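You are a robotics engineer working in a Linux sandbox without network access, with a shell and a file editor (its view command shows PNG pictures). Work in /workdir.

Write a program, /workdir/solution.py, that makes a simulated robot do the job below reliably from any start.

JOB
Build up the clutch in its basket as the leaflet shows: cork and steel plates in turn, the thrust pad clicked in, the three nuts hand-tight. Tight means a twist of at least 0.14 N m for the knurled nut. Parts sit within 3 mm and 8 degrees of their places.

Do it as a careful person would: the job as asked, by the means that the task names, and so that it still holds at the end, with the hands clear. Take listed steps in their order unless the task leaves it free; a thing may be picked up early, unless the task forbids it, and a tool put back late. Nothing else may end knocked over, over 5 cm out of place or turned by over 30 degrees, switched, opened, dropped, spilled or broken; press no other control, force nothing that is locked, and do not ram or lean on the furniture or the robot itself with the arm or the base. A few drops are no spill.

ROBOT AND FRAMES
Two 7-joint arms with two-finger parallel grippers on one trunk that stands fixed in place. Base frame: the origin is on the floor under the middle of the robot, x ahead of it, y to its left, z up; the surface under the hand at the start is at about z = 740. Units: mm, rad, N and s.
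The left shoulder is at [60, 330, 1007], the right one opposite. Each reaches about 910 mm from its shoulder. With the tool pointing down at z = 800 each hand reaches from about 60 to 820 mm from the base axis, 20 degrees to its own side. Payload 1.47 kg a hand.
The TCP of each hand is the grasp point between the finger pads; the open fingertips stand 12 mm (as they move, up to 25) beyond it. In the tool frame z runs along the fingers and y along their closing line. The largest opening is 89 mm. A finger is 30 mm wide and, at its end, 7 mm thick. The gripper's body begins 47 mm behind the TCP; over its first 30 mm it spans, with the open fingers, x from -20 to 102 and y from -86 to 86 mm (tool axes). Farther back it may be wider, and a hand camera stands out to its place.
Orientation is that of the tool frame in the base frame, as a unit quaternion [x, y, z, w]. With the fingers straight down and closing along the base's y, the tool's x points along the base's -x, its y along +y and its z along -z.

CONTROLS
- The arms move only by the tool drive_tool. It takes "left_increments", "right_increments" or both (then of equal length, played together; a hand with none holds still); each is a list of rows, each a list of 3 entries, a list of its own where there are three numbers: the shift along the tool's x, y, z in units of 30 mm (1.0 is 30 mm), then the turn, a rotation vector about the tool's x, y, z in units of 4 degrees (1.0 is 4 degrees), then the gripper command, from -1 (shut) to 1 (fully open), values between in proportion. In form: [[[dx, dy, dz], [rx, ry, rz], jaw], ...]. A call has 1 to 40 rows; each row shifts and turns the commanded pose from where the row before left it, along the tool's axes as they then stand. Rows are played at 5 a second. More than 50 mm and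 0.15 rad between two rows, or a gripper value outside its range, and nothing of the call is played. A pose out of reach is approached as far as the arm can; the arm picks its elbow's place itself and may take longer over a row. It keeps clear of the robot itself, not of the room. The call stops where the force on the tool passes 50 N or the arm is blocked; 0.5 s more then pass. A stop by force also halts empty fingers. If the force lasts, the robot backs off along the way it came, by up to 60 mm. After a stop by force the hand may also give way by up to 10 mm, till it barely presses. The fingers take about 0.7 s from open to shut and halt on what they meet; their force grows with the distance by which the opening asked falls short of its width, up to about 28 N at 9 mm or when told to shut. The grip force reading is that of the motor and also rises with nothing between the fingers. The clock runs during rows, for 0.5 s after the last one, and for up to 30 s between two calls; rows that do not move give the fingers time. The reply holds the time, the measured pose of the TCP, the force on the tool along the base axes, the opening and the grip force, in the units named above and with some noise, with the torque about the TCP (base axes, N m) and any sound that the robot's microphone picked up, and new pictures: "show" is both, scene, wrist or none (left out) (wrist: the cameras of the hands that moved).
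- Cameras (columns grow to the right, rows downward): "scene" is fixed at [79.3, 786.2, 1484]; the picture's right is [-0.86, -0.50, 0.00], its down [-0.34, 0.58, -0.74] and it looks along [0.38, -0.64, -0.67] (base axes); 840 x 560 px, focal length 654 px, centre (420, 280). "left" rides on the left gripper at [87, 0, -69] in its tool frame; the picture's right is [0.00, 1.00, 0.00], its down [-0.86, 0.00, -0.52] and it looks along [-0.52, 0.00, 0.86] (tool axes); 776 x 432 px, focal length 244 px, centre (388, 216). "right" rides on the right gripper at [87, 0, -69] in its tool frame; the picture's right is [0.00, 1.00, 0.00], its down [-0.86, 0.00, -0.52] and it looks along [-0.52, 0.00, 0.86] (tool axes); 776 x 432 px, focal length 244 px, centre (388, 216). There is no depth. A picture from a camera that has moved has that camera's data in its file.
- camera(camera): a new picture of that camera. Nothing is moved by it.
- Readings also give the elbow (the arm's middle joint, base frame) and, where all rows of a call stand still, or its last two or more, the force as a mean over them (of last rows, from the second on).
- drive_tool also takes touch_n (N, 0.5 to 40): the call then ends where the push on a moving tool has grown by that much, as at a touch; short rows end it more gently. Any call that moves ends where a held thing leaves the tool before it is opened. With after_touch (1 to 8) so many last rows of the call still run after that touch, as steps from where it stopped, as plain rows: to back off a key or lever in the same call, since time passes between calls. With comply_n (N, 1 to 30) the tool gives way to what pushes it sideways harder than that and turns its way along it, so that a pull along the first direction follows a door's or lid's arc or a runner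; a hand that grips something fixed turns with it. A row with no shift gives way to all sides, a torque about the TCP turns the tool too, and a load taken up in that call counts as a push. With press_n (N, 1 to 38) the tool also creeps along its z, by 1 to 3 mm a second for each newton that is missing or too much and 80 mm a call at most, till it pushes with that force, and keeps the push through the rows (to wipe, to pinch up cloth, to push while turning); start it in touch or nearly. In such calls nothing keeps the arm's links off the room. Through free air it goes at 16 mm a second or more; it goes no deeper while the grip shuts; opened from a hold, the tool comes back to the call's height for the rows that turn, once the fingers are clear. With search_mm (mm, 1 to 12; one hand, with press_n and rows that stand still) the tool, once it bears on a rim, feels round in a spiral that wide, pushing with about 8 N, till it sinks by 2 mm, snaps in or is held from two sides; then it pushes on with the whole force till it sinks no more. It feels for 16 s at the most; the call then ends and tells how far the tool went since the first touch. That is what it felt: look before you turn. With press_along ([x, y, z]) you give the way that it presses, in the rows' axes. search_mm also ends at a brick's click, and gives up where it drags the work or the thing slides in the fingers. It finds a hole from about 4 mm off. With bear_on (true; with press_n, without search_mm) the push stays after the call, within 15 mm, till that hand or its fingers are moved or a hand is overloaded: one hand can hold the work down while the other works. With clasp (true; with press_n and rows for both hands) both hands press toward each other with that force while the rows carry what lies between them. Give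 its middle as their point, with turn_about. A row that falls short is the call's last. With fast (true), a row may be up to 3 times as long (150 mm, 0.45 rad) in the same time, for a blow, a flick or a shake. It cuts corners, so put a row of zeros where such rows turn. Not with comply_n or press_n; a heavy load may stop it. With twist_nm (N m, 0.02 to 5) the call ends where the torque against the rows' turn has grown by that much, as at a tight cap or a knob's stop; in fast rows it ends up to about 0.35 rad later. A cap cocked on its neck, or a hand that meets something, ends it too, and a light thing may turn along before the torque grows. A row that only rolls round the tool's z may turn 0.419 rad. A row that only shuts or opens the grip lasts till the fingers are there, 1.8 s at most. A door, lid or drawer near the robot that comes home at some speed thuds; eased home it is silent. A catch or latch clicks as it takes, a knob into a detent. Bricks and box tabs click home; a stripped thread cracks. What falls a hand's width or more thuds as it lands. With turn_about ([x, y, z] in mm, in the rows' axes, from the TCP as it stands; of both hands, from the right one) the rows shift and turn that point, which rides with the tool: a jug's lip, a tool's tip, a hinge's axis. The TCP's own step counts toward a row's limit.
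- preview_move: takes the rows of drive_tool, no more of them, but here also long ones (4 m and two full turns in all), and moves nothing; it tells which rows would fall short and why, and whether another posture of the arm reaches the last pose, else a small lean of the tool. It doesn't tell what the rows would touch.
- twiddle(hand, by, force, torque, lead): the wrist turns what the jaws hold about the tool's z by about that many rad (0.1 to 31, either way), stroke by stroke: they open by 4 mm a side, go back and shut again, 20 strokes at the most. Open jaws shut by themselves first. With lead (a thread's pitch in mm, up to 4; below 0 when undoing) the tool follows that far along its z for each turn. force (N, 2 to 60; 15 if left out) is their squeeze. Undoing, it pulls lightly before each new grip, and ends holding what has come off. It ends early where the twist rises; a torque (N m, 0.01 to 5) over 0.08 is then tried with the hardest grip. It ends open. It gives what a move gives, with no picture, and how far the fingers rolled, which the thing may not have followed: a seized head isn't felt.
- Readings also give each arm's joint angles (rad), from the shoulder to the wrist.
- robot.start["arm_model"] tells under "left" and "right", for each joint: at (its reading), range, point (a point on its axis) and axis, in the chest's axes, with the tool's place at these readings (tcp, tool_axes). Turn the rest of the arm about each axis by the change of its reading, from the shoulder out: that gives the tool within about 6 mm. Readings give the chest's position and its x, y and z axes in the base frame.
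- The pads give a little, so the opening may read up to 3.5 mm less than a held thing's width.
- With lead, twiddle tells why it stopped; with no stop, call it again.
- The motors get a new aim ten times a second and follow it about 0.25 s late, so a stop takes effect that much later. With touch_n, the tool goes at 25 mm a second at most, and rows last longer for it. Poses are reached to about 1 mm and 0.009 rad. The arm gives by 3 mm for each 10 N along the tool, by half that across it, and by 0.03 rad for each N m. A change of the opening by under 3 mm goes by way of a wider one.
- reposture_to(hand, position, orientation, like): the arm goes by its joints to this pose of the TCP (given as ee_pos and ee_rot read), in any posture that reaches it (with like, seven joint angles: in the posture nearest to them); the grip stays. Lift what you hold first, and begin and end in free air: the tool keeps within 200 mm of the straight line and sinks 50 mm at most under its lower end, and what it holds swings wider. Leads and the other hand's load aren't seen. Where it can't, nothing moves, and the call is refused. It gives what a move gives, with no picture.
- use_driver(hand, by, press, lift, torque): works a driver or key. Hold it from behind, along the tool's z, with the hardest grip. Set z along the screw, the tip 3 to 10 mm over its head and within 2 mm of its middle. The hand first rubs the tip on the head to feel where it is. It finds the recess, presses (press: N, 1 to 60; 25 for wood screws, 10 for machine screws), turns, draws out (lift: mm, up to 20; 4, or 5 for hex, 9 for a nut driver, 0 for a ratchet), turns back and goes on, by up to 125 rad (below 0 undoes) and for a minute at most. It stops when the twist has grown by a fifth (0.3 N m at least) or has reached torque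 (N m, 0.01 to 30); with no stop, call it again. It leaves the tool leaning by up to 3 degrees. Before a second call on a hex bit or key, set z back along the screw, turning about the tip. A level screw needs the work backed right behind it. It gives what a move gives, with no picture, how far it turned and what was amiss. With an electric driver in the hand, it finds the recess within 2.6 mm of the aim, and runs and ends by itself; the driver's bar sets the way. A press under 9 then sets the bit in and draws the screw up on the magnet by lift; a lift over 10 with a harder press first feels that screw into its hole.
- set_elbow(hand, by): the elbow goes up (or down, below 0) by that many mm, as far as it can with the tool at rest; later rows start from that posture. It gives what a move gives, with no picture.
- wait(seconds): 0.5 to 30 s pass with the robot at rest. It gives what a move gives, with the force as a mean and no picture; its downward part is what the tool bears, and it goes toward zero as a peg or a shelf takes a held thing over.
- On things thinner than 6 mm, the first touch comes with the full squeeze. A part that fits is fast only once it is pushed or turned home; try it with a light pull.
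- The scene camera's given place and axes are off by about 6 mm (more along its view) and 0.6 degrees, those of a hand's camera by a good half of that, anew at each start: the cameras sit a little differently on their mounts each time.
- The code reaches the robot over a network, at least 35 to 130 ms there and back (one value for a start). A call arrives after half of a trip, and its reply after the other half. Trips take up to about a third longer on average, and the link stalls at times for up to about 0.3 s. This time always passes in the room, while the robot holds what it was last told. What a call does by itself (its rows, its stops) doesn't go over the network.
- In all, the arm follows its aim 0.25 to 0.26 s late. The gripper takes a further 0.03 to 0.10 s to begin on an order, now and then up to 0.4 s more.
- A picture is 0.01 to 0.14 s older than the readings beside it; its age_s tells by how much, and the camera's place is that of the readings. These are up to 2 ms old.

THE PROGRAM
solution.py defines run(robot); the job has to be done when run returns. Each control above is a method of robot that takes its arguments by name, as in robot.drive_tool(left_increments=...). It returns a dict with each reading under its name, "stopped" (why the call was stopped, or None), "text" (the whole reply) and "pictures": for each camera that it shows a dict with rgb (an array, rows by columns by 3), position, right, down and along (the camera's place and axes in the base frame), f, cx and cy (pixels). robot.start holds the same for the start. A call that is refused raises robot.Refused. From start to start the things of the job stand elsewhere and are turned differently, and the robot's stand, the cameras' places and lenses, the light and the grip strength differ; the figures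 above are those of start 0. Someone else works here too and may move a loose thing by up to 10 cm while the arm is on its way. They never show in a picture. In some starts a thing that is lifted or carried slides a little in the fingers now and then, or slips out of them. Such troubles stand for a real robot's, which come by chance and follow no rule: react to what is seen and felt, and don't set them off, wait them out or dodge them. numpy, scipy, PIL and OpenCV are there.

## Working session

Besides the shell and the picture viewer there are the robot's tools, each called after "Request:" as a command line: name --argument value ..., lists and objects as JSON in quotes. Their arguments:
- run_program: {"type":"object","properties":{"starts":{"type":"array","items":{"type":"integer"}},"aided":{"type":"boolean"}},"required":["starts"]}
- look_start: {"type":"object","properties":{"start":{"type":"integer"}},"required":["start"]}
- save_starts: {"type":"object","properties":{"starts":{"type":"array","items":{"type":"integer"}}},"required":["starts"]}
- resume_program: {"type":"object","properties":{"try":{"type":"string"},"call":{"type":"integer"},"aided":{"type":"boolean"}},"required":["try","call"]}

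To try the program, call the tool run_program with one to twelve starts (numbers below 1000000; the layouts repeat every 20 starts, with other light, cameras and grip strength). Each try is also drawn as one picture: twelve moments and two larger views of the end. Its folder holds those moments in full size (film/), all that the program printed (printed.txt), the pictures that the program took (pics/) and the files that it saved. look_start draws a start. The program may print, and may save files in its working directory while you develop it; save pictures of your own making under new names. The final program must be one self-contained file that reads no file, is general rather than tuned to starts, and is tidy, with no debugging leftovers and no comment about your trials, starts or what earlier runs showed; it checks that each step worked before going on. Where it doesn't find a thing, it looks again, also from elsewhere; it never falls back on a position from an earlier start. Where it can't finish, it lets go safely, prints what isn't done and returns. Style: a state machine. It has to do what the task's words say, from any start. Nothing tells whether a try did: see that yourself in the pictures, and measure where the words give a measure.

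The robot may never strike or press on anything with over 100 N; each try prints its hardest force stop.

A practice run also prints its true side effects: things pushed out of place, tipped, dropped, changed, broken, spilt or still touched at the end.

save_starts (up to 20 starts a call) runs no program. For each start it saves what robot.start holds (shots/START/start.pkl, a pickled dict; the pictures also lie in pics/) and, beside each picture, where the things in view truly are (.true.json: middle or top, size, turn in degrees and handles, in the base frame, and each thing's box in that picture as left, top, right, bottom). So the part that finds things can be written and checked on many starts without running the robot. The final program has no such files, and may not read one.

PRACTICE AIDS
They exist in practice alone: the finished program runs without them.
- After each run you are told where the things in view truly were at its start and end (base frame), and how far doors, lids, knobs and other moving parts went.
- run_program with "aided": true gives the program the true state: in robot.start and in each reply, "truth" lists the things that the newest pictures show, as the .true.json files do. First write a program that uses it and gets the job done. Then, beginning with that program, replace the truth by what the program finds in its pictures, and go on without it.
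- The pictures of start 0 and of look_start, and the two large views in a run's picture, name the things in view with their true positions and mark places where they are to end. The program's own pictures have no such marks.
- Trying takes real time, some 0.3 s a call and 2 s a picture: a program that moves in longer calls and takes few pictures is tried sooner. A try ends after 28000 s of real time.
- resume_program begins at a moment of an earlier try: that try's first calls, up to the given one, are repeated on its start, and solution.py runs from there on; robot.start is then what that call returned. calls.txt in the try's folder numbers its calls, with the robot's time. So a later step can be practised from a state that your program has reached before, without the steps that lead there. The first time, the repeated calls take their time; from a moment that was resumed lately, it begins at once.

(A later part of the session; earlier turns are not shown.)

View /workdir/v/a.png

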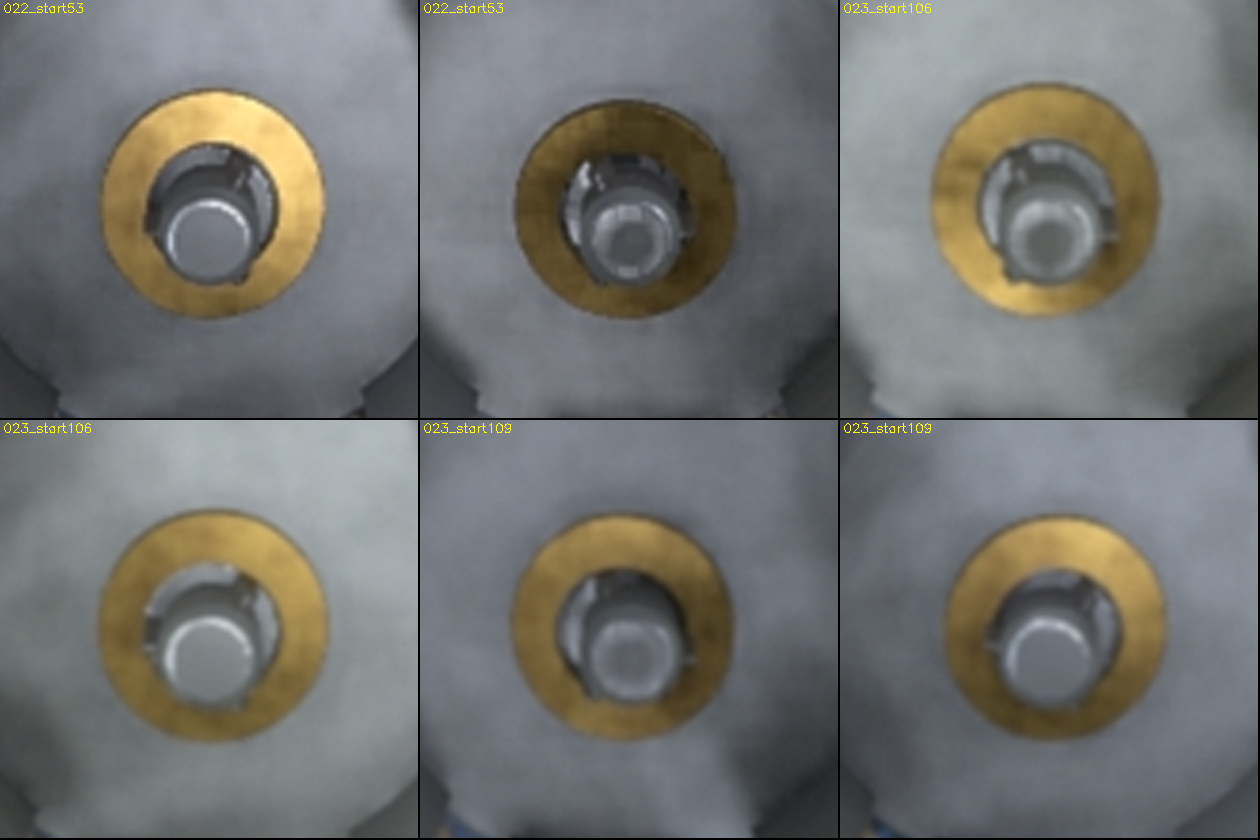

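```bash
cd /workdir/dev; ls; wc -l src/*.py; cat mk.sh dm.sh lg.sh; ls /workdir/runs | tail -30
```

```text
c1.py
cal0.npy
cal1.py
d.py
dbg.py
dm.sh
dv.py
ed.py
lg.sh
lint.py
m1.py
m2.py
m3.py
mk.sh
mont.py
mounts.pkl
s1.py
s2.py
s3.py
show.py
src
src_old
src_v1
src_v2
t.py
t2.py
t3.py
t4.py
t5.py
w1.py
w2.py
w3.py
w4.py
x1.py
x2.py
x3.py
x4.py
x5.py
x6.py
xb.py
xlib.py
xvis.py
  264 src/a_base.py
   89 src/b_view.py
   66 src/c_spot.py
  154 src/d_fit.py
  176 src/d_models.py
  230 src/e_room.py
  103 src/f_grips.py
  557 src/g_job.py
 1639 total
#!/bin/bash
# mk.sh [extra dev file]: builds solution.py
cd /workdir/dev; if [ -z "$1" ]; then cat src/*.py > ../solution.py; else cat src/*.py dbg.py $1 > ../solution.py; fi; python3 -m py_compile ../solution.py
#!/bin/bash
# dm.sh [stop step] [resume state file] [extra dev file]
cd /workdir/dev; python3 - "$@" <<'P'
import sys,glob
a=sys.argv[1:]+['']*3
R=repr(sorted(glob.glob('/workdir/runs/'+a[1]))[0]) if a[1] else 'None'
open('/tmp/d_now.py','w').write(open('d.py').read().replace('%STOP%',a[0] or '99').replace('%RESUME%',R).replace('%EXTRA%',open(a[2]).read() if a[2] else '')); print(R)
P
./mk.sh /tmp/d_now.py
#!/bin/bash
# lg.sh run [from] [to]: compact log
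awk -v a=${2:-0} -v b=${3:-99999} '/^[0-9]/{n=$1} n>=a&&n<=b' /workdir/runs/$1/log.txt | grep -v " camera {" | sed -E 's/reposture_to \{hand: (.)[a-z]*\}/rp \1/; s/drv \{(l|r)[a-z]*: /\1{/; s/ t[0-9.]+ p/ /; s/touch_n: /T/; s/ypr//; s/press_along: \[[^]]*\]//; s/turn_about: \[[^]]*\]//; s/ call [0-9]+//' | cut -c1-${W:-260}
021_start22
021_start24
021_start25
021_start27
021_start28
021_start30
021_start31
021_start35
021_start36
021_start39
022_start43
022_start45
022_start46
022_start53
022_start65
022_start66
022_start73
022_start85
023_start101
023_start103
023_start106
023_start108
023_start109
023_start112
023_start113
023_start114
023_start117
023_start118
023_start125
023_start126
```

```bash
cd /workdir/dev; cat src/a_base.py
```

```text
"""Builds up the clutch in its basket as the leaflet shows.

The hand cameras find and measure every part. The left arm assembles; the right arm
brings over what the left cannot reach. Lengths are in mm, angles in degrees.
"""
import itertools
import math
import re
from collections import namedtuple
from functools import cached_property

import cv2
import numpy as np
from scipy.ndimage import minimum_filter1d
from scipy.optimize import least_squares
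from scipy.spatial.transform import Rotation

# ---------------------------------------------------------------- geometry

UP = np.array([0.0, 0.0, 1.0])
TOOL_DOWN = np.diag([-1.0, 1.0, -1.0])
CAMERA_IN_TOOL = np.array([86.65, 0.0, -69.2])
CAMERA_PITCH = 31.13
FULL_OPEN = 89.0


def turn(vector):
    """Rotation matrix of a rotation vector given in degrees."""
    return cv2.Rodrigues(np.radians(np.asarray(vector, float)))[0]


def turn_of(matrix):
    """Rotation vector, in degrees, of a rotation matrix."""
    return np.degrees(Rotation.from_matrix(matrix).as_rotvec())


def spin(angle):
    return turn([0, 0, angle])


def tool_down(yaw, lean=0.0):
    """Tool axes with the camera on the side yaw + 180; lean swings the fingertips toward yaw."""
    return spin(yaw) @ turn([0, -lean, 0]) @ TOOL_DOWN


def heading(angle):
    return np.array([math.cos(math.radians(angle)), math.sin(math.radians(angle)), 0.0])


def bearing(vector):
    return math.degrees(math.atan2(vector[1], vector[0]))


def wrap(angle, period=360.0):
    return (angle + period / 2) % period - period / 2


def at_height(point, z):
    return np.array([point[0], point[1], z], float)


def apart(a, b):
    """Distance on the level."""
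    return math.hypot(a[0] - b[0], a[1] - b[1])


def unit(vector):
    return vector / np.linalg.norm(vector, axis=-1, keepdims=True)


def tip_length(width):
    """How far the fingertips stand beyond the TCP at this opening."""
    return math.sqrt(55 ** 2 - (width / 2 - 9) ** 2) - 29.1


class Trouble(Exception):
    """A step did not work as it should."""


# ---------------------------------------------------------------- arms


class Chain:
    """Kinematics of one arm, in postures that keep the elbow close to the body."""

    def __init__(self, start, side):
        model = start["arm_model"][side]
        chest, axes = np.array(start["chest position"]), np.array(start["chest axes"])
        self.readings = np.array(model["at"])
        self.limits = np.array(model["range"])
        self.points = np.array(model["point"]) @ axes + chest
        self.axes = unit(np.array(model["axis"]) @ axes)
        self.tcp = np.array(model["tcp"]) @ axes + chest
        self.tool = (np.array(model["tool_axes"]) @ axes).T
        self.shoulder = self.points[0]
        self.beside_wall = side == "right"

    def forward(self, joints):
        rot, shift, points, axes = np.eye(3), np.zeros(3), [], []
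        for point, axis, angle in zip(self.points, self.axes, joints - self.readings):
            points.append(rot @ point + shift)
            axes.append(rot @ axis)
            rot = rot @ cv2.Rodrigues(axis * angle)[0]
            shift = points[-1] - rot @ point
        return rot @ self.tcp + shift, rot @ self.tool, np.array(points), np.array(axes)

    def rightmost(self, joints):
        """The least y of the elbow's and the wrist's housings."""
        _, _, points, axes = self.forward(joints)
        return min(points[3, 1] - 90 * abs(axes[3, 1]) - 40, points[4, 1] - 110)

    def solve(self, pos, rot, wrist=(0.0, 1.1)):
        """Joint angles for a pose, or None where it is out of easy reach."""
        out = pos - 250 * rot[:, 2] - self.shoulder
        swing, twist, moving = math.radians(bearing(out)), 0.0, [0, 1, 3, 4, 5, 6]
        if self.beside_wall and swing > 0:  # an elbow that leans back must not swing out
            twist, moving = swing * np.clip((570 - math.hypot(*out[:2])) / 170, 0, 1), [1, 2, 3, 4, 5, 6]
        joints = np.array([swing - twist, 0.3 * (twist == 0), twist, 1.5, *wrist, 0.0])
        _, first, _, axes = self.forward(joints)
        joints[6] = np.radians(turn_of(rot @ first.T)) @ axes[6]
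        for _ in range(30):
            now, now_rot, points, axes = self.forward(joints)
            miss = np.r_[pos - now, 300 * np.radians(turn_of(rot @ now_rot.T))]
            if np.linalg.norm(miss) < 0.1:
                joints[[4, 6]] = wrap(joints[[4, 6]], 2 * math.pi)
                inside = (joints > self.limits[:, 0] + 0.1) & (joints < self.limits[:, 1] - 0.1)
                unfolded = 0.75 < joints[3] < 2.98 and apart(points[6], self.shoulder) > 225
                return joints if inside.all() and unfolded else None
            slope = np.vstack([np.cross(axes, now - points).T, 300 * axes.T])[:, moving]
            step = np.linalg.solve(slope.T @ slope + 100 * np.eye(6), slope.T @ miss)
            joints[moving] += step * min(1.0, 0.5 / np.abs(step).max())
        return None

    def reach(self, pos, rot):
        """Like solve, but also tries the wrist bent sideways for a tool that leans far."""
        for wrist in [(0.0, 1.1)] + [(1.2, 1.5), (-1.2, 1.5)] * int(rot[2, 2] > -0.8):
            joints = self.solve(pos, rot, wrist)
            if joints is not None:
                return joints
        return None


class Arm:
    """One arm: its latest readings, the pose it was told to hold, and its camera's calibration."""

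    def __init__(self, robot, side):
        self.robot, self.side, self.sign = robot, side, 1 if side == "left" else -1
        self.chain = Chain(robot.start, side)
        self.bias, self.offsets = np.zeros(3), np.c_[0.1 * np.eye(4), np.zeros(4)]
        self.snapped = False
        self.read(robot.start)
        self.aim, self.aim_rot, self.opening = self.pos, self.rot, self.width
        self.mount, self.cast = np.zeros(6), np.zeros(2)
        self.load = np.zeros((0, 3))

    def shape(self):
        """Points on the hand and on what it holds, in the tool frame."""
        return np.vstack([hand_shape(self.width), self.load])

    def read(self, reply):
        self.pos = np.array(reply[self.side + "_ee_pos"]) + self.bias
        self.rot = Rotation.from_quat(reply[self.side + "_ee_rot"]).as_matrix()
        self.force = np.array(reply[self.side + "_wrist_force"], float)
        self.width = reply[self.side + "_gripper_width"]
        self.joints = np.array(reply[self.side + "_joint angles"], float)
        self.stopped = reply["stopped"]
        for sound in re.findall(r"\b(snap|pop)\b", "".join(re.findall("heard:.*", reply["text"]))):
            self.snapped = sound == "snap"

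    def row(self, shift=(0, 0, 0), roll=(0, 0, 0)):
        jaw = float(np.clip(2 * self.opening / FULL_OPEN - 1, -1, 1))
        return [[float(v) / 30 for v in shift], [float(v) / 4 for v in roll], jaw]

    def play(self, rows, **options):
        self.read(self.robot.drive_tool(**{self.side + "_increments": rows}, **options))

    def move(self, pos, rot=None, step=30.0, **options):
        """Goes along a straight line; tells whether it got to the end."""
        pos, rot = np.array(pos, float), self.aim_rot if rot is None else rot
        way, roll = pos - self.aim, turn_of(self.aim_rot.T @ rot)
        count = max(1, math.ceil(np.linalg.norm(way) / step), math.ceil(np.linalg.norm(roll) / 7))
        rows = [self.row((self.aim_rot @ turn(roll * i / count)).T @ way / count, roll / count)
                for i in range(count)]
        for first in range(0, count, 40):
            self.play(rows[first:first + 40], **options)
            if self.stopped:
                break
        if self.stopped and "row's line" in self.stopped:
            self.aim = self.aim + unit(way) * ((self.pos - self.aim) @ unit(way))
        elif self.stopped:
            self.aim, self.aim_rot = self.pos, self.rot
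        else:
            self.aim, self.aim_rot = pos, rot
        return not self.stopped

    def feel(self, pos, force=3.0):
        """Goes slowly down to a place until something is touched; tells how high over it that was."""
        return 0.0 if self.move(pos, step=5, touch_n=force) else self.pos[2] - pos[2]

    def press(self, force, rows, **options):
        """Plays rows while pushing down."""
        self.play(rows, press_n=force, press_along=(self.aim_rot.T @ -UP).tolist(), **options)
        self.rest()

    def roll(self, wrist, pace=23.0, **options):
        """Rolls the tool till the last joint reads so much; tells whether it got there."""
        angle = np.clip(math.degrees(self.joints[6] - wrist), -40 * pace, 40 * pace)
        count = max(1, math.ceil(abs(angle) / pace))
        self.play([self.row(roll=(0, 0, angle / count))] * count, **options)
        if self.stopped:
            self.rest()
            return False
        self.aim_rot = self.aim_rot @ spin(angle)
        return True

    def rest(self):
        """Tells the hand to hold the pose that it has."""
        if not self.reposture(self.pos - self.bias, self.rot, self.joints):
            self.aim, self.aim_rot = self.pos, self.rot

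    def wiggle(self, force, pivot, angle, shift):
        """Pushes down while rocking about an upright axis through the pivot and circling a little."""
        share = np.linspace(0, 1, 41)
        phases, size = 2 * math.pi * share * (2 if angle < 15 else 1), shift * np.sin(math.pi * share)
        path = np.c_[size * np.cos(6 * math.pi * share), size * np.sin(6 * math.pi * share), 0 * size]
        steps = zip(np.diff(path, axis=0) @ self.aim_rot, np.outer(np.diff(angle * np.sin(phases)), self.aim_rot[2]))
        about = self.aim_rot.T @ (at_height(pivot, self.aim[2]) - self.aim)
        self.press(force, [self.row(*step) for step in steps], turn_about=about.tolist())

    def settle(self, pos, rot=None, within=0.5, tries=4):
        """Goes to a pose and trims away what the readings show to be left over."""
        self.move(pos, rot)
        for _ in range(tries):
            miss = self.pos - pos
            if self.stopped or (np.linalg.norm(miss[:2]) < within and abs(miss[2]) < 2 * within):
                break
            self.aim = self.aim + miss * (0.9 if np.linalg.norm(miss) > 1.5 else 0.65)
            self.move(pos)

    def reposture(self, pos, rot, joints):
        """Swings to a pose by the joints; tells whether the robot took the order."""
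        try:
            self.read(self.robot.reposture_to(
                hand=self.side, position=[float(v) for v in pos],
                orientation=Rotation.from_matrix(rot).as_quat().tolist(), like=joints.tolist()))
        except self.robot.Refused:
            return False
        self.aim, self.aim_rot = (self.pos, self.rot) if self.stopped else (np.array(pos, float), rot)
        return True

    def set_opening(self, opening, rows=1):
        self.opening = opening
        self.play([self.row()] * rows)

    def look(self):
        """A new view. Comparing its place with the readings tells their offset, and the camera's along its axis."""
        view = View(self.robot.camera(camera=self.side)["pictures"][self.side], self)
        reading, slope = self.pos - self.bias, np.c_[np.eye(3), view.given_axes[:, 2]]
        self.offsets += slope.T @ np.c_[slope, view.tool_pos - reading]
        *bias, ahead = np.linalg.solve(self.offsets[:, :4], self.offsets[:, 4])
        self.bias, self.pos = np.array(bias), reading + bias
        view.tool_pos = view.tool_pos - ahead * view.given_axes[:, 2]
        return view
```

```bash
cd /workdir/dev; cat src/f_grips.py
```

```text
# ---------------------------------------------------------------- choosing a grip

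# A hold, in the part's frame: the first closing line's direction and the angle to the next; how far out
# along that line and how high the fingertips go, and how much higher they may stay; the level of the
# part's own flange; the width held; and the lean and sideways offsets that leave the fingers room in the clutch.
Hold = namedtuple("Hold", "first period out height spare flange width lean offsets")
HOLDS = {
    WASHER: Hold(0, 15, 0, -3, 4, -99, 42, 12, (0,)),
    HUB: Hold(30, 60, 0, 10.5, 3, 4, 67.8, 24, (0,)),
    CORK_PLATE: Hold(0, 60, 43.6, -3.7, 4.2, -99, 22.8, 12, (0,)),
    STEEL_PLATE: Hold(0, 60, 40.3, -3.7, 4.2, -99, 17.3, 12, (0,)),
    PRESSURE_PLATE: Hold(-30, 120, 0, 9, 4, 8, 16.8, 0, (9.5,)),
    PAD: Hold(0, 15, 0, 7.5, 2, -99, 16, 0, (9.5,)),
    SPRING: Hold(0, 15, 0, 10.5, 3, -99, 14, 0, (5, 0, 9.5)),
    NUT: Hold(0, 15, 0, 5.5, 1, -99, 19, 0, (0,)),
}
RINGS = (CORK_PLATE, STEEL_PLATE)
THIN = RINGS + (WASHER,)
PLAY = 13.0  # by how much the fingers stand wider than a part on their way in
Grip = namedtuple("Grip", "cost pos rot width ready grounded")
LEANS = np.arange(-78, 41, 2)
UPS_IN_TOOL = np.array([tool_down(0, lean)[2] for lean in LEANS])


def toppled(kind, pose):
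    return kind in SMALL and pose.tilt > 12


def set_downs(kind, held, width):
    """The leans at which a held small part touches down first, as (its tilt, lean, TCP height), best first."""
    lowest = UPS_IN_TOOL @ held.point(UP * kind.height / 2) - extent(kind, held.axis[None], -UPS_IN_TOOL)[0]
    tips, *links = finger_shape(width)
    clear = (((tips @ UPS_IN_TOOL.T).min(0) > lowest)
             & ((np.vstack(links + [BODY]) @ UPS_IN_TOOL.T).min(0) > lowest + 9))
    upright = np.clip(UPS_IN_TOOL @ held.axis, -1, 1)
    tilts = np.degrees(np.arccos(upright if kind is PAD else np.abs(upright)))
    return sorted(zip(tilts[clear], LEANS[clear], -lowest[clear]))


def doubtful(room, views, points):
    """The share of the points through which no view shows bare board or mat."""
    colours = np.array([view.colours_at(points) for view in views])
    free = (colours == MAT).any(0) | ((colours == WOOD).any(0) & (points[:, 2] > room.board_top))
    return 1 - free.mean()


def find_grips(room, posts, views, kind, pose):
    """All grips on a part that leave the hand clear, the best first."""
    frame, hold = pose, HOLDS[kind]
    if toppled(kind, pose):
        frame = Pose(pose.point(UP * (10.5 if kind is PAD else kind.height / 2)), spin(bearing(pose.axis) + 90))
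        hold = Hold(0, 15 if pose.tilt > 168 else 180, 0, -5, 2.5, -99, hold.width, 0, ())
    offsets = (0,) if kind in RINGS + (HUB,) else (0, 5, -5, 9.5, -9.5, 12, -12)
    hand = np.vstack([hand_shape(hold.width), hand_shape(hold.width + PLAY)])
    tip = finger_shape(hold.width + PLAY)[0]
    tips = both_sides(tip[tip[:, 2] == tip[:, 2].max()])
    posts, grips = [post for post in posts if apart(post.centre, pose.pos) < 250], []
    for angle, side, lean, offset in itertools.product(
            range(hold.first, hold.first + 360, hold.period), (90, -90), (0, 12, -12, 24, -24, 36, -36), offsets):
        if offset < 0 and hold.period == 15:
            continue
        rot = frame.rot @ tool_down(angle + side, lean)
        pos = (frame.point(heading(angle) * hold.out + UP * hold.height)
               - rot @ (offset * np.sign(side), 0, tip_length(hold.width)))
        points = hand @ rot.T + pos
        sunk = (room.ground(points) + 0.5 - points[:, 2]).max()
        lift = max(0, sunk, hold.flange + 1 - ((points - frame.pos) @ frame.axis).min())
        grounded = kind in THIN and sunk > 1
        if lift > hold.spare + grounded:
            continue
        pos, points = pos + lift * frame.axis, points + lift * frame.axis
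        gap = min(gap_to(posts, points), room.off_leaflet(points) + 3)
        if gap < 0:
            continue
        ready = abs(lean) <= hold.lean and offset in hold.offsets and not (grounded and kind is STEEL_PLATE)
        cost = hold.offsets.index(offset) + abs(lean) if ready else 20 + abs(offset) / 6
        cost += abs(lean) / 4 + max(0, 8 - gap)
        if kind not in (HUB, PRESSURE_PLATE):
            cost += 150 * doubtful(room, views, tips @ rot.T + pos)
        if kind in THIN:
            cost += 8 * abs(rot[:, 1] @ room.board.rot[:, 1])
        if kind in SMALL and not ready:
            ways = set_downs(kind, pose.within(pos, rot), hold.width)
            cost += ways[0][0] if ways else math.inf
        if cost < math.inf:
            grips.append(Grip(cost + 3 * lift * (kind in THIN), pos, rot, hold.width, ready, grounded))
    return sorted(grips, key=lambda grip: grip.cost)


def face_points(kind, pose):
    """Points on the face of a part that shows from above."""
    if toppled(kind, pose):
        return pose.point(arc(4, kind.height * 0.6, 0)[:, :3])
    level = kind.height - 1 if HOLDS[kind].flange < 0 else HOLDS[kind].flange
    return pose.point(arc(0.82 * kind.outer, level, 0, gap=1)[:, :3])


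def outline_points(kind, pose):
    """Points round a part, for keeping it clear while it is carried."""
    return np.vstack([pose.point(arc(kind.outer + 6 * (kind is CORK_PLATE), z, 0, gap=8)[:, :3])
                      for z in (0, kind.height)])
```

```bash
cd /workdir/dev; sed -n 1,300p src/g_job.py
```

```text
# ---------------------------------------------------------------- the clutch

STEPS = [WASHER, HUB] + [CORK_PLATE, STEEL_PLATE] * 3 + [CORK_PLATE, PRESSURE_PLATE, PAD] + [SPRING] * 3 + [NUT] * 3
# heights over the board: of each step's seat, of the tight spots on the way there, and of the approach
SEATS = [33.6, 37.4, 40.4, 43.2, 45, 47.8, 49.6, 52.4, 54.2, 57, 67.5] + [65] * 3 + [91] * 3
GATES = {WASHER: (50,), HUB: (67, 58), PRESSURE_PLATE: (98, 85), PAD: (79.5,), SPRING: (98,), NUT: (98,)}
HOVER = 112.0
OVER_RIM = 65.2
NUT_HOME = 84.1
TIGHT = 0.2  # N m
STROKE = 2.7  # rad, to either side of the wrist's middle
STUD_ENDS = repeat(3, arc(2.85, 57.6, 13, centre=(STUD_RING, 0), gap=0.5), post(STUD_RING, 3, 52, 57), first=60)


class Clutch:
    """The assembly so far: how many steps are done, and how the basket and the hub stand."""

    def __init__(self):
        self.done = 0
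        self.basket = self.hub = None

    @property
    def next_kind(self):
        return STEPS[self.done]

    def count(self, kind):
        return STEPS[:self.done].count(kind)

    def centre(self, height):
        return self.basket.pos + UP * height

    def stud(self, index):
        return self.hub.point(heading(60 + 120 * index) * STUD_RING)

    def posts(self):
        """The assembly as the hands pass it by."""
        return [Post(self.basket.pos, 60, self.centre(66)[2])] + [
            Post(self.basket.pos, 31, self.centre(97)[2])] * (self.done > 0)

    def inner_posts(self):
        """What stands in the fingers' way within the assembly, the place of the next part left out."""
        posts = []
        for index in range(3 * self.count(HUB)):
            if self.next_kind not in (SPRING, NUT) or index != self.count(self.next_kind):
                posts.append(Post(self.stud(index), 9.5 if index < self.count(NUT) else 4, self.centre(96)[2]))
                posts += [Post(self.stud(index), 7, self.centre(85)[2])] * (index < self.count(SPRING))
        return posts + [Post(self.basket.pos, 8.4, self.centre(82.5)[2])] * self.count(PAD)

    def seat(self, step):
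        """The pose in which a step's part fits."""
        kind, place = STEPS[step], self.centre(SEATS[step])
        if kind in (SPRING, NUT):
            place = at_height(self.stud(STEPS[:step].count(kind)), place[2])
        return Pose(place, (self.hub if kind in (STEEL_PLATE, PRESSURE_PLATE) else self.basket).rot)

    def seats(self):
        """All poses in which the next part fits."""
        kind, seat = self.next_kind, self.seat(self.done)
        period = 10 if kind in SMALL + (WASHER,) else MODELS[kind].period
        return [Pose(seat.pos, spin(seat.yaw + angle)) for angle in range(0, 360, period)]

    def shows(self, views, step):
        """Tells whether the colour of a step's part shows on its seat."""
        points = face_points(STEPS[step], self.seat(step))
        return np.any([view.colours_at(points) == STEPS[step].colour for view in views], axis=0).mean() > 0.4

    def has_next(self, views):
        """Tells whether the next part is in; a metal part is known by hiding the coloured one beneath."""
        if self.next_kind.colour != METAL:
            return self.shows(views, self.done)
        return not self.shows(views, self.done - (3 if self.next_kind is NUT else 1))

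    def nut_height(self, views):
        """How high over the board the next nut sits on its stud."""
        nut = scan(views, NUT_FACE, self.seat(self.done), [(0, 0, z) for z in np.arange(-9, 5, 0.5)])
        return fit(views, NUT_FACE, nut, (2, 1.5))[0].pos[2] - self.basket.pos[2]

    def follow(self, views, done):
        """Measures the basket and the hub anew; tells whether they were found near where they were."""
        shifted = scan(views, MODELS[BASKET].outline, self.basket, itertools.product(range(-8, 9), repeat=2))
        starts = (self.basket, scan(views, RIM, shifted, spins(-9, 9.1)))
        basket, share = max((fit(views, RIM, start, (2, 1.5)) for start in starts), key=lambda pair: pair[1])
        if share < 0.45:
            return False
        self.basket = Pose(at_height(basket.pos, self.basket.pos[2]), basket.rot)
        if HUB not in STEPS[:done]:
            return True
        edges = STUD_ENDS if PRESSURE_PLATE in STEPS[:done] else np.vstack([DRUM, STUDS])
        guess = Pose(self.centre(SEATS[1]), (self.hub or self.basket).rot)
        hub, share = fit(views, edges, scan(views, edges, guess, spins(-12, 12.1, 1)), (2, 1.5))
        if share < 0.3 or np.linalg.norm(hub.pos - guess.pos) > 3:
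            return False
        self.hub = hub
        return True


# ---------------------------------------------------------------- the job

PATIENCE = 8  # troubles borne within one step
DETOURS = 10  # times that a part may be put down within one step


class Job:
    """A state machine: each state is a method that returns the next state."""

    def __init__(self, robot):
        self.robot = robot
        self.left, self.right = Arm(robot, "left"), Arm(robot, "right")
        self.room, self.clutch = Room(self.right.chain.rightmost(self.right.joints) - 20), Clutch()
        self.arm = self.left
        self.part = self.pose = self.held = self.grip = self.goal = self.seat_index = None
        self.views, self.stands, self.blocked = [], [], []
        self.troubles = self.detours = 0

    def run(self):
        state = self.overview
        while state:
            try:
                state = state()
            except (Trouble, self.robot.Refused) as trouble:
                print("Trouble:", trouble)
                self.troubles += 1
                state = (self.recover if self.troubles <= PATIENCE
                         else self.give_up if self.troubles <= PATIENCE + 3 else None)
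        missing = [kind.name for kind in STEPS[self.clutch.done:]]
        print("Not fitted: " + ", ".join(missing) if missing else "The clutch is built up.")

    def use(self, arm):
        """Gives the table to one arm."""
        if arm is not self.arm:
            self.room.park(self.arm)
        self.arm = arm

    def arm_for(self, pos, other=False):
        """The arm that reaches a place best, or the other one if that is asked for and reaches it too."""
        left, right = (apart(pos, arm.chain.shoulder) for arm in (self.left, self.right))
        is_left = (left < 680 and pos[1] > -165) or left < right
        return self.left if is_left != (other and max(left, right) < 740) else self.right

    # ------------------------------------------------------------ getting to know the table

    def overview(self):
        view = self.right.look()
        self.right.cast = colour_cast([view])
        self.room.find_wall([view])
        self.room.travel(self.right, self.right.aim, self.right.aim_rot)
        self.room.park(self.right)
        place = np.array([380.0 + 20 * self.troubles, 100.0, 1050.0])
        if not self.room.travel(self.left, place, tool_down(0)):
            raise Trouble("the left hand cannot get over the table")
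        view = self.left.look()
        self.left.cast = colour_cast([view])
        self.room.chart([view])
        return self.survey

    def survey(self):
        room, clutch, self.views = self.room, self.clutch, []
        shift, stops = (0, 0, -60, 60)[self.troubles % 4], 3 + (self.troubles > 1)
        for arm, lines in ((self.left, (0, 200, 380)), (self.right, (-190, -390))):
            self.use(arm)
            arm.set_opening(FULL_OPEN)
            self.views += sweep(room, arm, room.board.pos[1] + shift + np.array(lines), stops)
        room.chart(self.views)
        for view, (centre, radius, top) in itertools.product(self.views, room.fixed):
            view.paint(view.colours, centre + np.vstack([arc(radius, z, 0)[:, :3] for z in (20, top - centre[2])]),
                       HIDDEN)
        wanted = [BASKET] * (clutch.basket is None) + STEPS[clutch.done:]
        room.parts = find_parts(room, self.views, wanted, 0.4 if self.troubles < 2 else 0.25)
        return self.calibrate if clutch.basket is None else self.choose

    def calibrate(self):
        plates = [part for part in self.room.parts if part.kind is STEEL_PLATE]
        plates.sort(key=lambda part: max(apart(part.pos, arm.chain.shoulder) for arm in (self.left, self.right)))
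        for arm in (self.right, self.left):
            if not arm.mount.any():
                self.use(arm)
                if not any(calibrate(self.room, arm, plate) for plate in plates):
                    raise Trouble("the %s camera could not be calibrated" % arm.side)
        for view in self.views:
            view.remount(view.arm.mount)
        self.room.chart(self.views)
        return self.find_basket

    def find_basket(self):
        part = next((part for part in self.room.parts if part.kind is BASKET), None)
        if part is None:
            raise Trouble("the basket is not in sight")
        self.use(self.left)
        part.pos = at_height(part.pos, self.room.board_top)
        views = self.room.circle(self.left, part.pos + UP * 55, 145)
        basket, share = measure_large(views, BASKET, part.pos) if len(views) > 1 else (None, 0)
        if share < 0.5:
            self.room.failures.append(part)
            raise Trouble("the basket could not be measured")
        if key_contrast(views, basket) < 0:
            basket = basket.moved((0, 0, 0, 60))
        self.room.parts.remove(part)
        self.room.table = basket.pos[2] - BOARD_HEIGHT
        self.clutch.basket, self.troubles = basket, 0
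        self.room.fixed = self.clutch.posts()
        return self.choose

    # ------------------------------------------------------------ taking a part

    def choose(self):
        if self.clutch.done == len(STEPS):
            return self.withdraw
        parts = [part for part in self.room.parts if part.kind is self.clutch.next_kind]
        if not parts:
            raise Trouble("no %s is in sight" % self.clutch.next_kind.name)
        self.part = min(parts, key=lambda part: (self.room.doubt(part), apart(part.pos, self.left.chain.shoulder)))
        return self.examine

    def fail_part(self, why):
        self.room.failures.append(Part(self.part.kind, self.part.pos))
        raise Trouble("the %s %s" % (self.part.kind.name, why))

    def examine(self):
        part, kind, doubt = self.part, self.part.kind, self.room.doubt(self.part)
        self.use(self.arm_for(part.pos, other=doubt % 3 == 2))
        self.arm.set_opening(FULL_OPEN)
        middle, self.pose, self.blocked = part.pos + UP * kind.height / 2, None, []
        stand = (135, 0.7) if kind in SMALL else (145, 0.36)
        self.views = self.room.circle(self.arm, middle, *stand, sides=(30, 120, 240, 330) if doubt else (60, 180, 300))
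        if len(self.views) > 1 and kind in SMALL:
            self.pose = measure_small(self.views, kind, middle, np.array([self.room.table, self.room.board_top]))
        elif len(self.views) > 1:
            pose, share = measure_large(self.views, kind, part.pos)
            drop = pose.pos[2] - self.room.ground(pose.pos)
            self.pose = pose.moved((0, 0, -drop * (abs(drop) < 2.5))) if share > 0.45 else None
        if self.pose is None:
            self.fail_part("is not where it was seen")
        part.pos = self.pose.point(UP * kind.height / 2) - UP * kind.height / 2
        return self.approach

    def approach(self):
        arm, kind = self.arm, self.part.kind
        for grip in find_grips(self.room, self.room.posts(self.part), self.views, kind, self.pose):
            if any(np.linalg.norm(turn_of(rot.T @ grip.rot)) < 25 for rot in self.blocked):
                continue
            if arm.chain.reach(grip.pos, grip.rot) is None:
                continue
            if any(self.room.travel(arm, grip.pos + UP * rise, grip.rot) for rise in (30, 50, 75, 100)):
                face = face_points(kind, self.pose)
                before = min(doubtful(self.room, [view], face) for view in self.views)
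                if doubtful(self.room, [arm.look()], face) < before - 0.35:
                    raise Trouble("the %s has been moved" % kind.name)
                self.grip = grip
                return self.grasp
        self.fail_part("offers no grip within reach")

    def grasp(self):
        arm, grip, kind, above = self.arm, self.grip, self.part.kind, self.arm.aim
        arm.set_opening(grip.width + PLAY)
        near = grip.pos + UP * min(above[2] - grip.pos[2], 8 if kind in THIN else 16)
        if arm.feel(near) < 1.5:
            arm.settle(near, within=1.2)
            arm.feel(grip.pos)
        if arm.pos[2] > grip.pos[2] + 2.3:
            arm.move(above)
            arm.set_opening(FULL_OPEN)
            self.blocked.append(grip.rot)
            if len(self.blocked) > 2:
                self.fail_part("leaves the fingers no room")
            return self.approach
        arm.settle(grip.pos, within=0.7, tries=3)
        if grip.grounded:
            arm.feel(grip.pos - UP * 4, force=2)
        arm.set_opening(0, rows=2)
        held = self.pose.within(arm.pos, arm.rot)
        out = math.copysign(HOLDS[kind].out, held.pos[1])
        self.held = Pose(held.pos + (0, out - held.point(UP * kind.height / 2)[1], 0), held.rot)
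        if not (self.holding() and arm.move(grip.pos + UP * 8, step=4) and self.holding()):
            arm.feel(grip.pos)
            self.let_go(above[2])
            self.fail_part("did not stay in the fingers")
        arm.load = outline_points(kind, self.held)
        self.room.parts.remove(self.part)
        level = self.pose.pos[2] if self.pose.tilt < 4 else self.room.ground(self.part.pos)
        self.stands.append(Part(kind, at_height(self.part.pos, level)))
        arm.move(at_height(above, max(above[2], grip.pos[2] + 40)), step=15)
        self.check_hold()
        return self.carry if grip.ready and arm is self.left else self.set_down

    def holding(self):
        return self.held is not None and -4.5 < self.arm.width - self.grip.width < 2.5

    def check_hold(self):
        if not self.holding():
            raise Trouble("the %s has slipped out of the fingers" % self.part.kind.name)

    def let_go(self, rise):
        arm = self.arm
        arm.set_opening(self.grip.width + 7, rows=3)
        self.held, arm.load = None, np.zeros((0, 3))
        arm.move(arm.aim + UP * 6, step=3)
        arm.move(at_height(arm.aim, max(rise, arm.aim[2])), step=15)
```

```bash
cd /workdir/dev; sed -n 301,560p src/g_job.py
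```

```text
    # ------------------------------------------------------------ putting it where it can be taken well

    def free_spots(self):
        """Places where the held part can lie: the stands that parts were taken from, the handiest first."""
        room, kind, spots = self.room, self.part.kind, []
        for stand in self.stands:
            raised = stand.kind not in SMALL and 5 < stand.pos[2] - room.board_top < 11
            if kind in SMALL and raised and stand.kind is not WASHER:
                spots.append(at_height(stand.pos, room.board_top))
            elif stand.kind is kind or (raised and stand.kind.outer == kind.outer):
                spots.append(stand.pos)
        spots = [spot for spot in spots if gap_to(room.posts(), spot[None]) > kind.outer + 8]
        return sorted(spots, key=lambda spot: (
            kind in THIN and spot[2] < room.board_top + 5, self.arm_for(spot) is not self.left,
            kind in SMALL and room.off_board(spot) > -40, abs(apart(spot, self.left.chain.shoulder) - 520)))

    def set_down(self):
        arm, room, kind, held = self.arm, self.room, self.part.kind, self.held
        middle = held.point(UP * kind.height / 2)
        if kind in SMALL:
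            turns = [(tool_down(yaw, lean), height) for _, lean, height in set_downs(kind, held, self.grip.width)[::2]
                     for yaw in range(0, 360, 15)]
        else:
            turns = [(spin(yaw) @ held.rot.T, -(held.rot.T @ held.pos)[2]) for yaw in range(0, 360, 15)]
            turns.sort(key=lambda pair: abs(pair[0][1, 1]))
        spots = self.free_spots()
        for group, (rot, height) in itertools.product((spots[:4], spots[4:]), turns):
            for spot in group:
                pos = at_height(spot - rot @ middle, spot[2] + height)
                points = arm.shape() @ rot.T + pos
                if min(gap_to(room.posts(), points), room.off_leaflet(points)) < 8:
                    continue
                if arm.chain.reach(pos, rot) is not None and room.travel(arm, pos + UP * 30, rot):
                    self.part.pos, self.goal = spot, pos
                    return self.put
        raise Trouble("there is no place to put the %s down" % kind.name)

    def put(self):
        self.check_hold()
        self.arm.feel(self.goal - UP * 5, force=2)
        self.let_go(self.goal[2] + 45)
        self.room.parts.append(self.part)
        self.detours += 1
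        if self.arm_for(self.part.pos) is not self.left:
            self.room.failures.append(Part(self.part.kind, self.part.pos))
        return self.choose if self.detours < DETOURS and self.troubles <= PATIENCE else self.withdraw

    # ------------------------------------------------------------ fitting it

    def tool_for(self, seat):
        """The tool's pose that puts the held part on a seat, or as near over it as the fingers can go."""
        rot = seat.rot @ self.held.rot.T
        pos = seat.pos - rot @ self.held.pos
        floor = self.clutch.centre(OVER_RIM if self.part.kind in RINGS else SEATS[0])[2]
        return at_height(pos, max(pos[2], floor - (hand_shape(self.grip.width) @ rot[2]).min())), rot

    def carry(self):
        arm, clutch, kind, options = self.left, self.clutch, self.part.kind, []
        fingers = hand_shape(self.grip.width + 4)
        for index, seat in enumerate(clutch.seats()):
            pos, rot = self.tool_for(seat)
            joints = arm.chain.reach(pos, rot)
            if joints is not None:
                points = fingers @ rot.T + pos
                gap = min(gap_to(clutch.inner_posts(), points), self.room.off_leaflet(points) - 10, 4)
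                options.append((0.3 * abs(joints[6]) - gap, index, pos, rot))
        for _, self.seat_index, pos, rot in sorted(options, key=lambda option: option[0]):
            above = at_height(pos, clutch.centre(HOVER)[2] - (rot @ self.held.pos)[2])
            if self.room.travel(arm, above, rot):
                return self.sight_in
        raise Trouble("the %s cannot be brought over the basket" % kind.name)

    def sight_in(self):
        arm, kind = self.left, self.part.kind
        self.check_hold()
        view = arm.look()
        if kind in SMALL:
            return self.lower
        guess = self.held.beyond(view.tool_pos, view.tool_rot)
        pose, share = measure_held(view, kind, guess)
        if share < 0.45:
            return self.set_down
        self.held = pose.within(view.tool_pos, view.tool_rot)
        arm.load = outline_points(kind, self.held)
        if pose.tilt > 10:
            return self.set_down
        return self.lower

    def lower(self):
        arm, clutch, kind = self.left, self.clutch, self.part.kind
        self.goal, rot = self.tool_for(clutch.seats()[self.seat_index])
        arm.settle(at_height(self.goal, arm.aim[2]), rot, within=1.5)
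        bottom = (rot @ self.held.pos)[2]
        for level in [clutch.centre(gate)[2] - bottom for gate in GATES.get(kind, ())] or [self.goal[2]]:
            if arm.feel(at_height(self.goal, level)) > 1.5:
                break
            arm.settle(at_height(self.goal, level), within=0.8 if kind is CORK_PLATE else 0.5)
        self.check_hold()
        if kind not in RINGS:
            return self.click_in if kind is PAD else self.seat
        if arm.pos[2] > self.goal[2] + 4:
            raise Trouble("the %s does not reach the basket" % kind.name)
        self.let_go(clutch.centre(HOVER + 25)[2])
        return self.tamp

    def seat(self):
        arm, clutch, kind, goal = self.left, self.clutch, self.part.kind, self.goal
        for way in (lambda: arm.feel(goal - UP * 2.5, force=4),
                    lambda: arm.feel(goal - UP * 2.5, force=6),
                    lambda: arm.press(10, [arm.row()] * 2, search_mm=3),
                    lambda: arm.wiggle(8, clutch.seat(clutch.done).pos, 6, 1)):
            way()
            self.check_hold()
            if arm.pos[2] < goal[2] + 1.5:
                break
        else:
            raise Trouble("the %s stays %.0f mm over its seat" % (kind.name, arm.pos[2] - goal[2]))
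        if kind is NUT:
            return self.screw_on
        if kind is HUB:
            clutch.hub = Pose(clutch.centre(SEATS[1]), spin(self.held.beyond(arm.pos, arm.rot).yaw))
        self.let_go(clutch.centre(HOVER + 25)[2])
        return self.tamp if kind in (HUB, PRESSURE_PLATE) else self.inspect

    def tamp(self):
        """Presses a plate home with both fingertips, turning it to and fro if it hangs."""
        arm, clutch, kind = self.left, self.clutch, self.clutch.next_kind
        arm.opening = 28 if kind is WASHER else 72
        face = max(HOLDS[kind].flange, kind.height * (kind in THIN))
        goal = clutch.centre(SEATS[clutch.done] + face + tip_length(arm.opening))
        arm.settle(at_height(goal, arm.aim[2]), tool_down(bearing(-arm.aim_rot[:, 0])), within=1.2)
        arm.feel(goal - UP * 2, force=4)
        for angle in (4, 12, 32, None):
            if arm.pos[2] < goal[2] + 1.5:
                break
            if angle is None:
                raise Trouble("the %s stays %.0f mm over its seat" % (kind.name, arm.pos[2] - goal[2]))
            arm.move(arm.aim + UP * 2)
            arm.settle(at_height(goal, arm.aim[2]), tries=2)
            arm.feel(goal - UP * 2)
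            arm.wiggle(5, goal, angle, 1.2)
        arm.move(clutch.centre(HOVER + 25), step=15)
        return self.inspect

    def click_in(self):
        arm = self.left
        arm.snapped = False
        arm.press(25, [arm.row()] * 2, search_mm=3)
        self.check_hold()
        if not arm.snapped and arm.pos[2] > self.goal[2] + 3:
            raise Trouble("the thrust pad does not find its hole")
        self.let_go(self.clutch.centre(HOVER + 25)[2])
        return self.press_pad

    def press_pad(self):
        """Pushes on the pad's head with the fingers shut."""
        arm, clutch = self.left, self.clutch
        goal = clutch.centre(SEATS[clutch.done] + PAD.height + tip_length(0))
        arm.set_opening(0)
        arm.settle(at_height(goal, arm.aim[2]), tool_down(bearing(-arm.aim_rot[:, 0])))
        arm.feel(goal - UP * 3, force=5)
        if not arm.snapped:
            arm.press(30, [arm.row()] * 15)
        if arm.pos[2] > goal[2] + 2 + arm.snapped:
            raise Trouble("the thrust pad does not click in")
        arm.move(clutch.centre(HOVER + 25), step=15)
        return self.inspect

    def nut_grip(self):
        """Where the hand holds the next nut all the way down its thread."""
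        clutch = self.clutch
        return at_height(clutch.seat(clutch.done).pos, clutch.centre(NUT_HOME + 3.5 + tip_length(19))[2])

    def reach_nut(self):
        """Brings the open fingers round a nut that sits loose on its stud."""
        arm, goal = self.left, self.nut_grip()
        arm.set_opening(27)
        if not self.room.travel(arm, goal + UP * 30, tool_down(bearing(goal - self.clutch.basket.pos))):
            raise Trouble("the nut cannot be reached")
        arm.settle(goal + UP * 18)
        if arm.feel(goal) > 2:
            raise Trouble("the fingers do not get round the nut")
        arm.set_opening(0)
        return self.screw_on

    def screw_on(self):
        """Runs the nut down stroke by stroke, till its twist has stopped two strokes running."""
        arm, stops = self.left, 0
        self.held, arm.load = None, np.zeros((0, 3))
        for _ in range(13):
            if abs(arm.width - HOLDS[NUT].width) > 3:
                raise Trouble("the nut is not between the fingers")
            arm.move(arm.aim - UP)
            stops = 0 if arm.roll(-STROKE, 6 if stops else 23, twist_nm=TIGHT) else stops + 1
            arm.set_opening(25)
            if stops == 2:
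                arm.move(at_height(arm.aim, self.clutch.centre(HOVER + 25)[2]), step=8)
                return self.inspect
            arm.settle(self.nut_grip(), tool_down(bearing(-arm.aim_rot[:, 0])), tries=2)
            arm.roll(max(arm.joints[6], 0) if stops else STROKE)
            arm.set_opening(0)
        raise Trouble("the nut does not come tight")

    def inspect(self):
        clutch = self.clutch
        self.left.set_opening(FULL_OPEN)
        views = self.room.circle(self.left, clutch.centre(65), 140, sides=(90, 270))
        if len(views) < 2 or not clutch.follow(views, clutch.done + 1):
            raise Trouble("the clutch does not stand as it should")
        if not clutch.has_next(views):
            raise Trouble("the %s is not on its seat" % clutch.next_kind.name)
        if clutch.next_kind is NUT and clutch.nut_height(views) > NUT_HOME + 2:
            raise Trouble("the nut is not down on its spring")
        clutch.done += 1
        self.troubles = self.detours = 0
        self.room.fixed = clutch.posts()
        return self.choose

    # ------------------------------------------------------------ when something has gone wrong

    def rise(self):
        arm = self.arm
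        arm.rest()
        if not self.holding():
            arm.set_opening(max(arm.opening, arm.width + 7))
            self.held, arm.load = None, np.zeros((0, 3))
        arm.move(at_height(arm.aim, max(arm.aim[2], self.room.board_top + HOVER + 30)), step=15)

    def recover(self):
        self.rise()
        if self.holding():
            return self.carry if self.troubles % 2 and self.grip.ready and self.arm is self.left else self.set_down
        if self.clutch.done == len(STEPS):
            return self.withdraw
        if self.clutch.basket is None:
            return self.survey if self.room.board_size.any() else self.overview
        near = self.arm is self.left and apart(self.left.pos, self.clutch.basket.pos) < 110
        return self.search_clutch if near else self.survey

    def search_clutch(self):
        clutch, kind = self.clutch, self.clutch.next_kind
        self.left.set_opening(FULL_OPEN)
        self.views = self.room.circle(self.left, clutch.centre(65), 140)
        if len(self.views) > 1 and clutch.has_next(self.views):
            return {PAD: self.press_pad, SPRING: self.inspect, NUT: self.reach_nut}.get(kind, self.tamp)
        return self.survey

    def give_up(self):
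        self.rise()
        return self.set_down if self.holding() else self.withdraw

    def withdraw(self):
        self.room.park(self.arm)


def run(robot):
    Job(robot).run()
```

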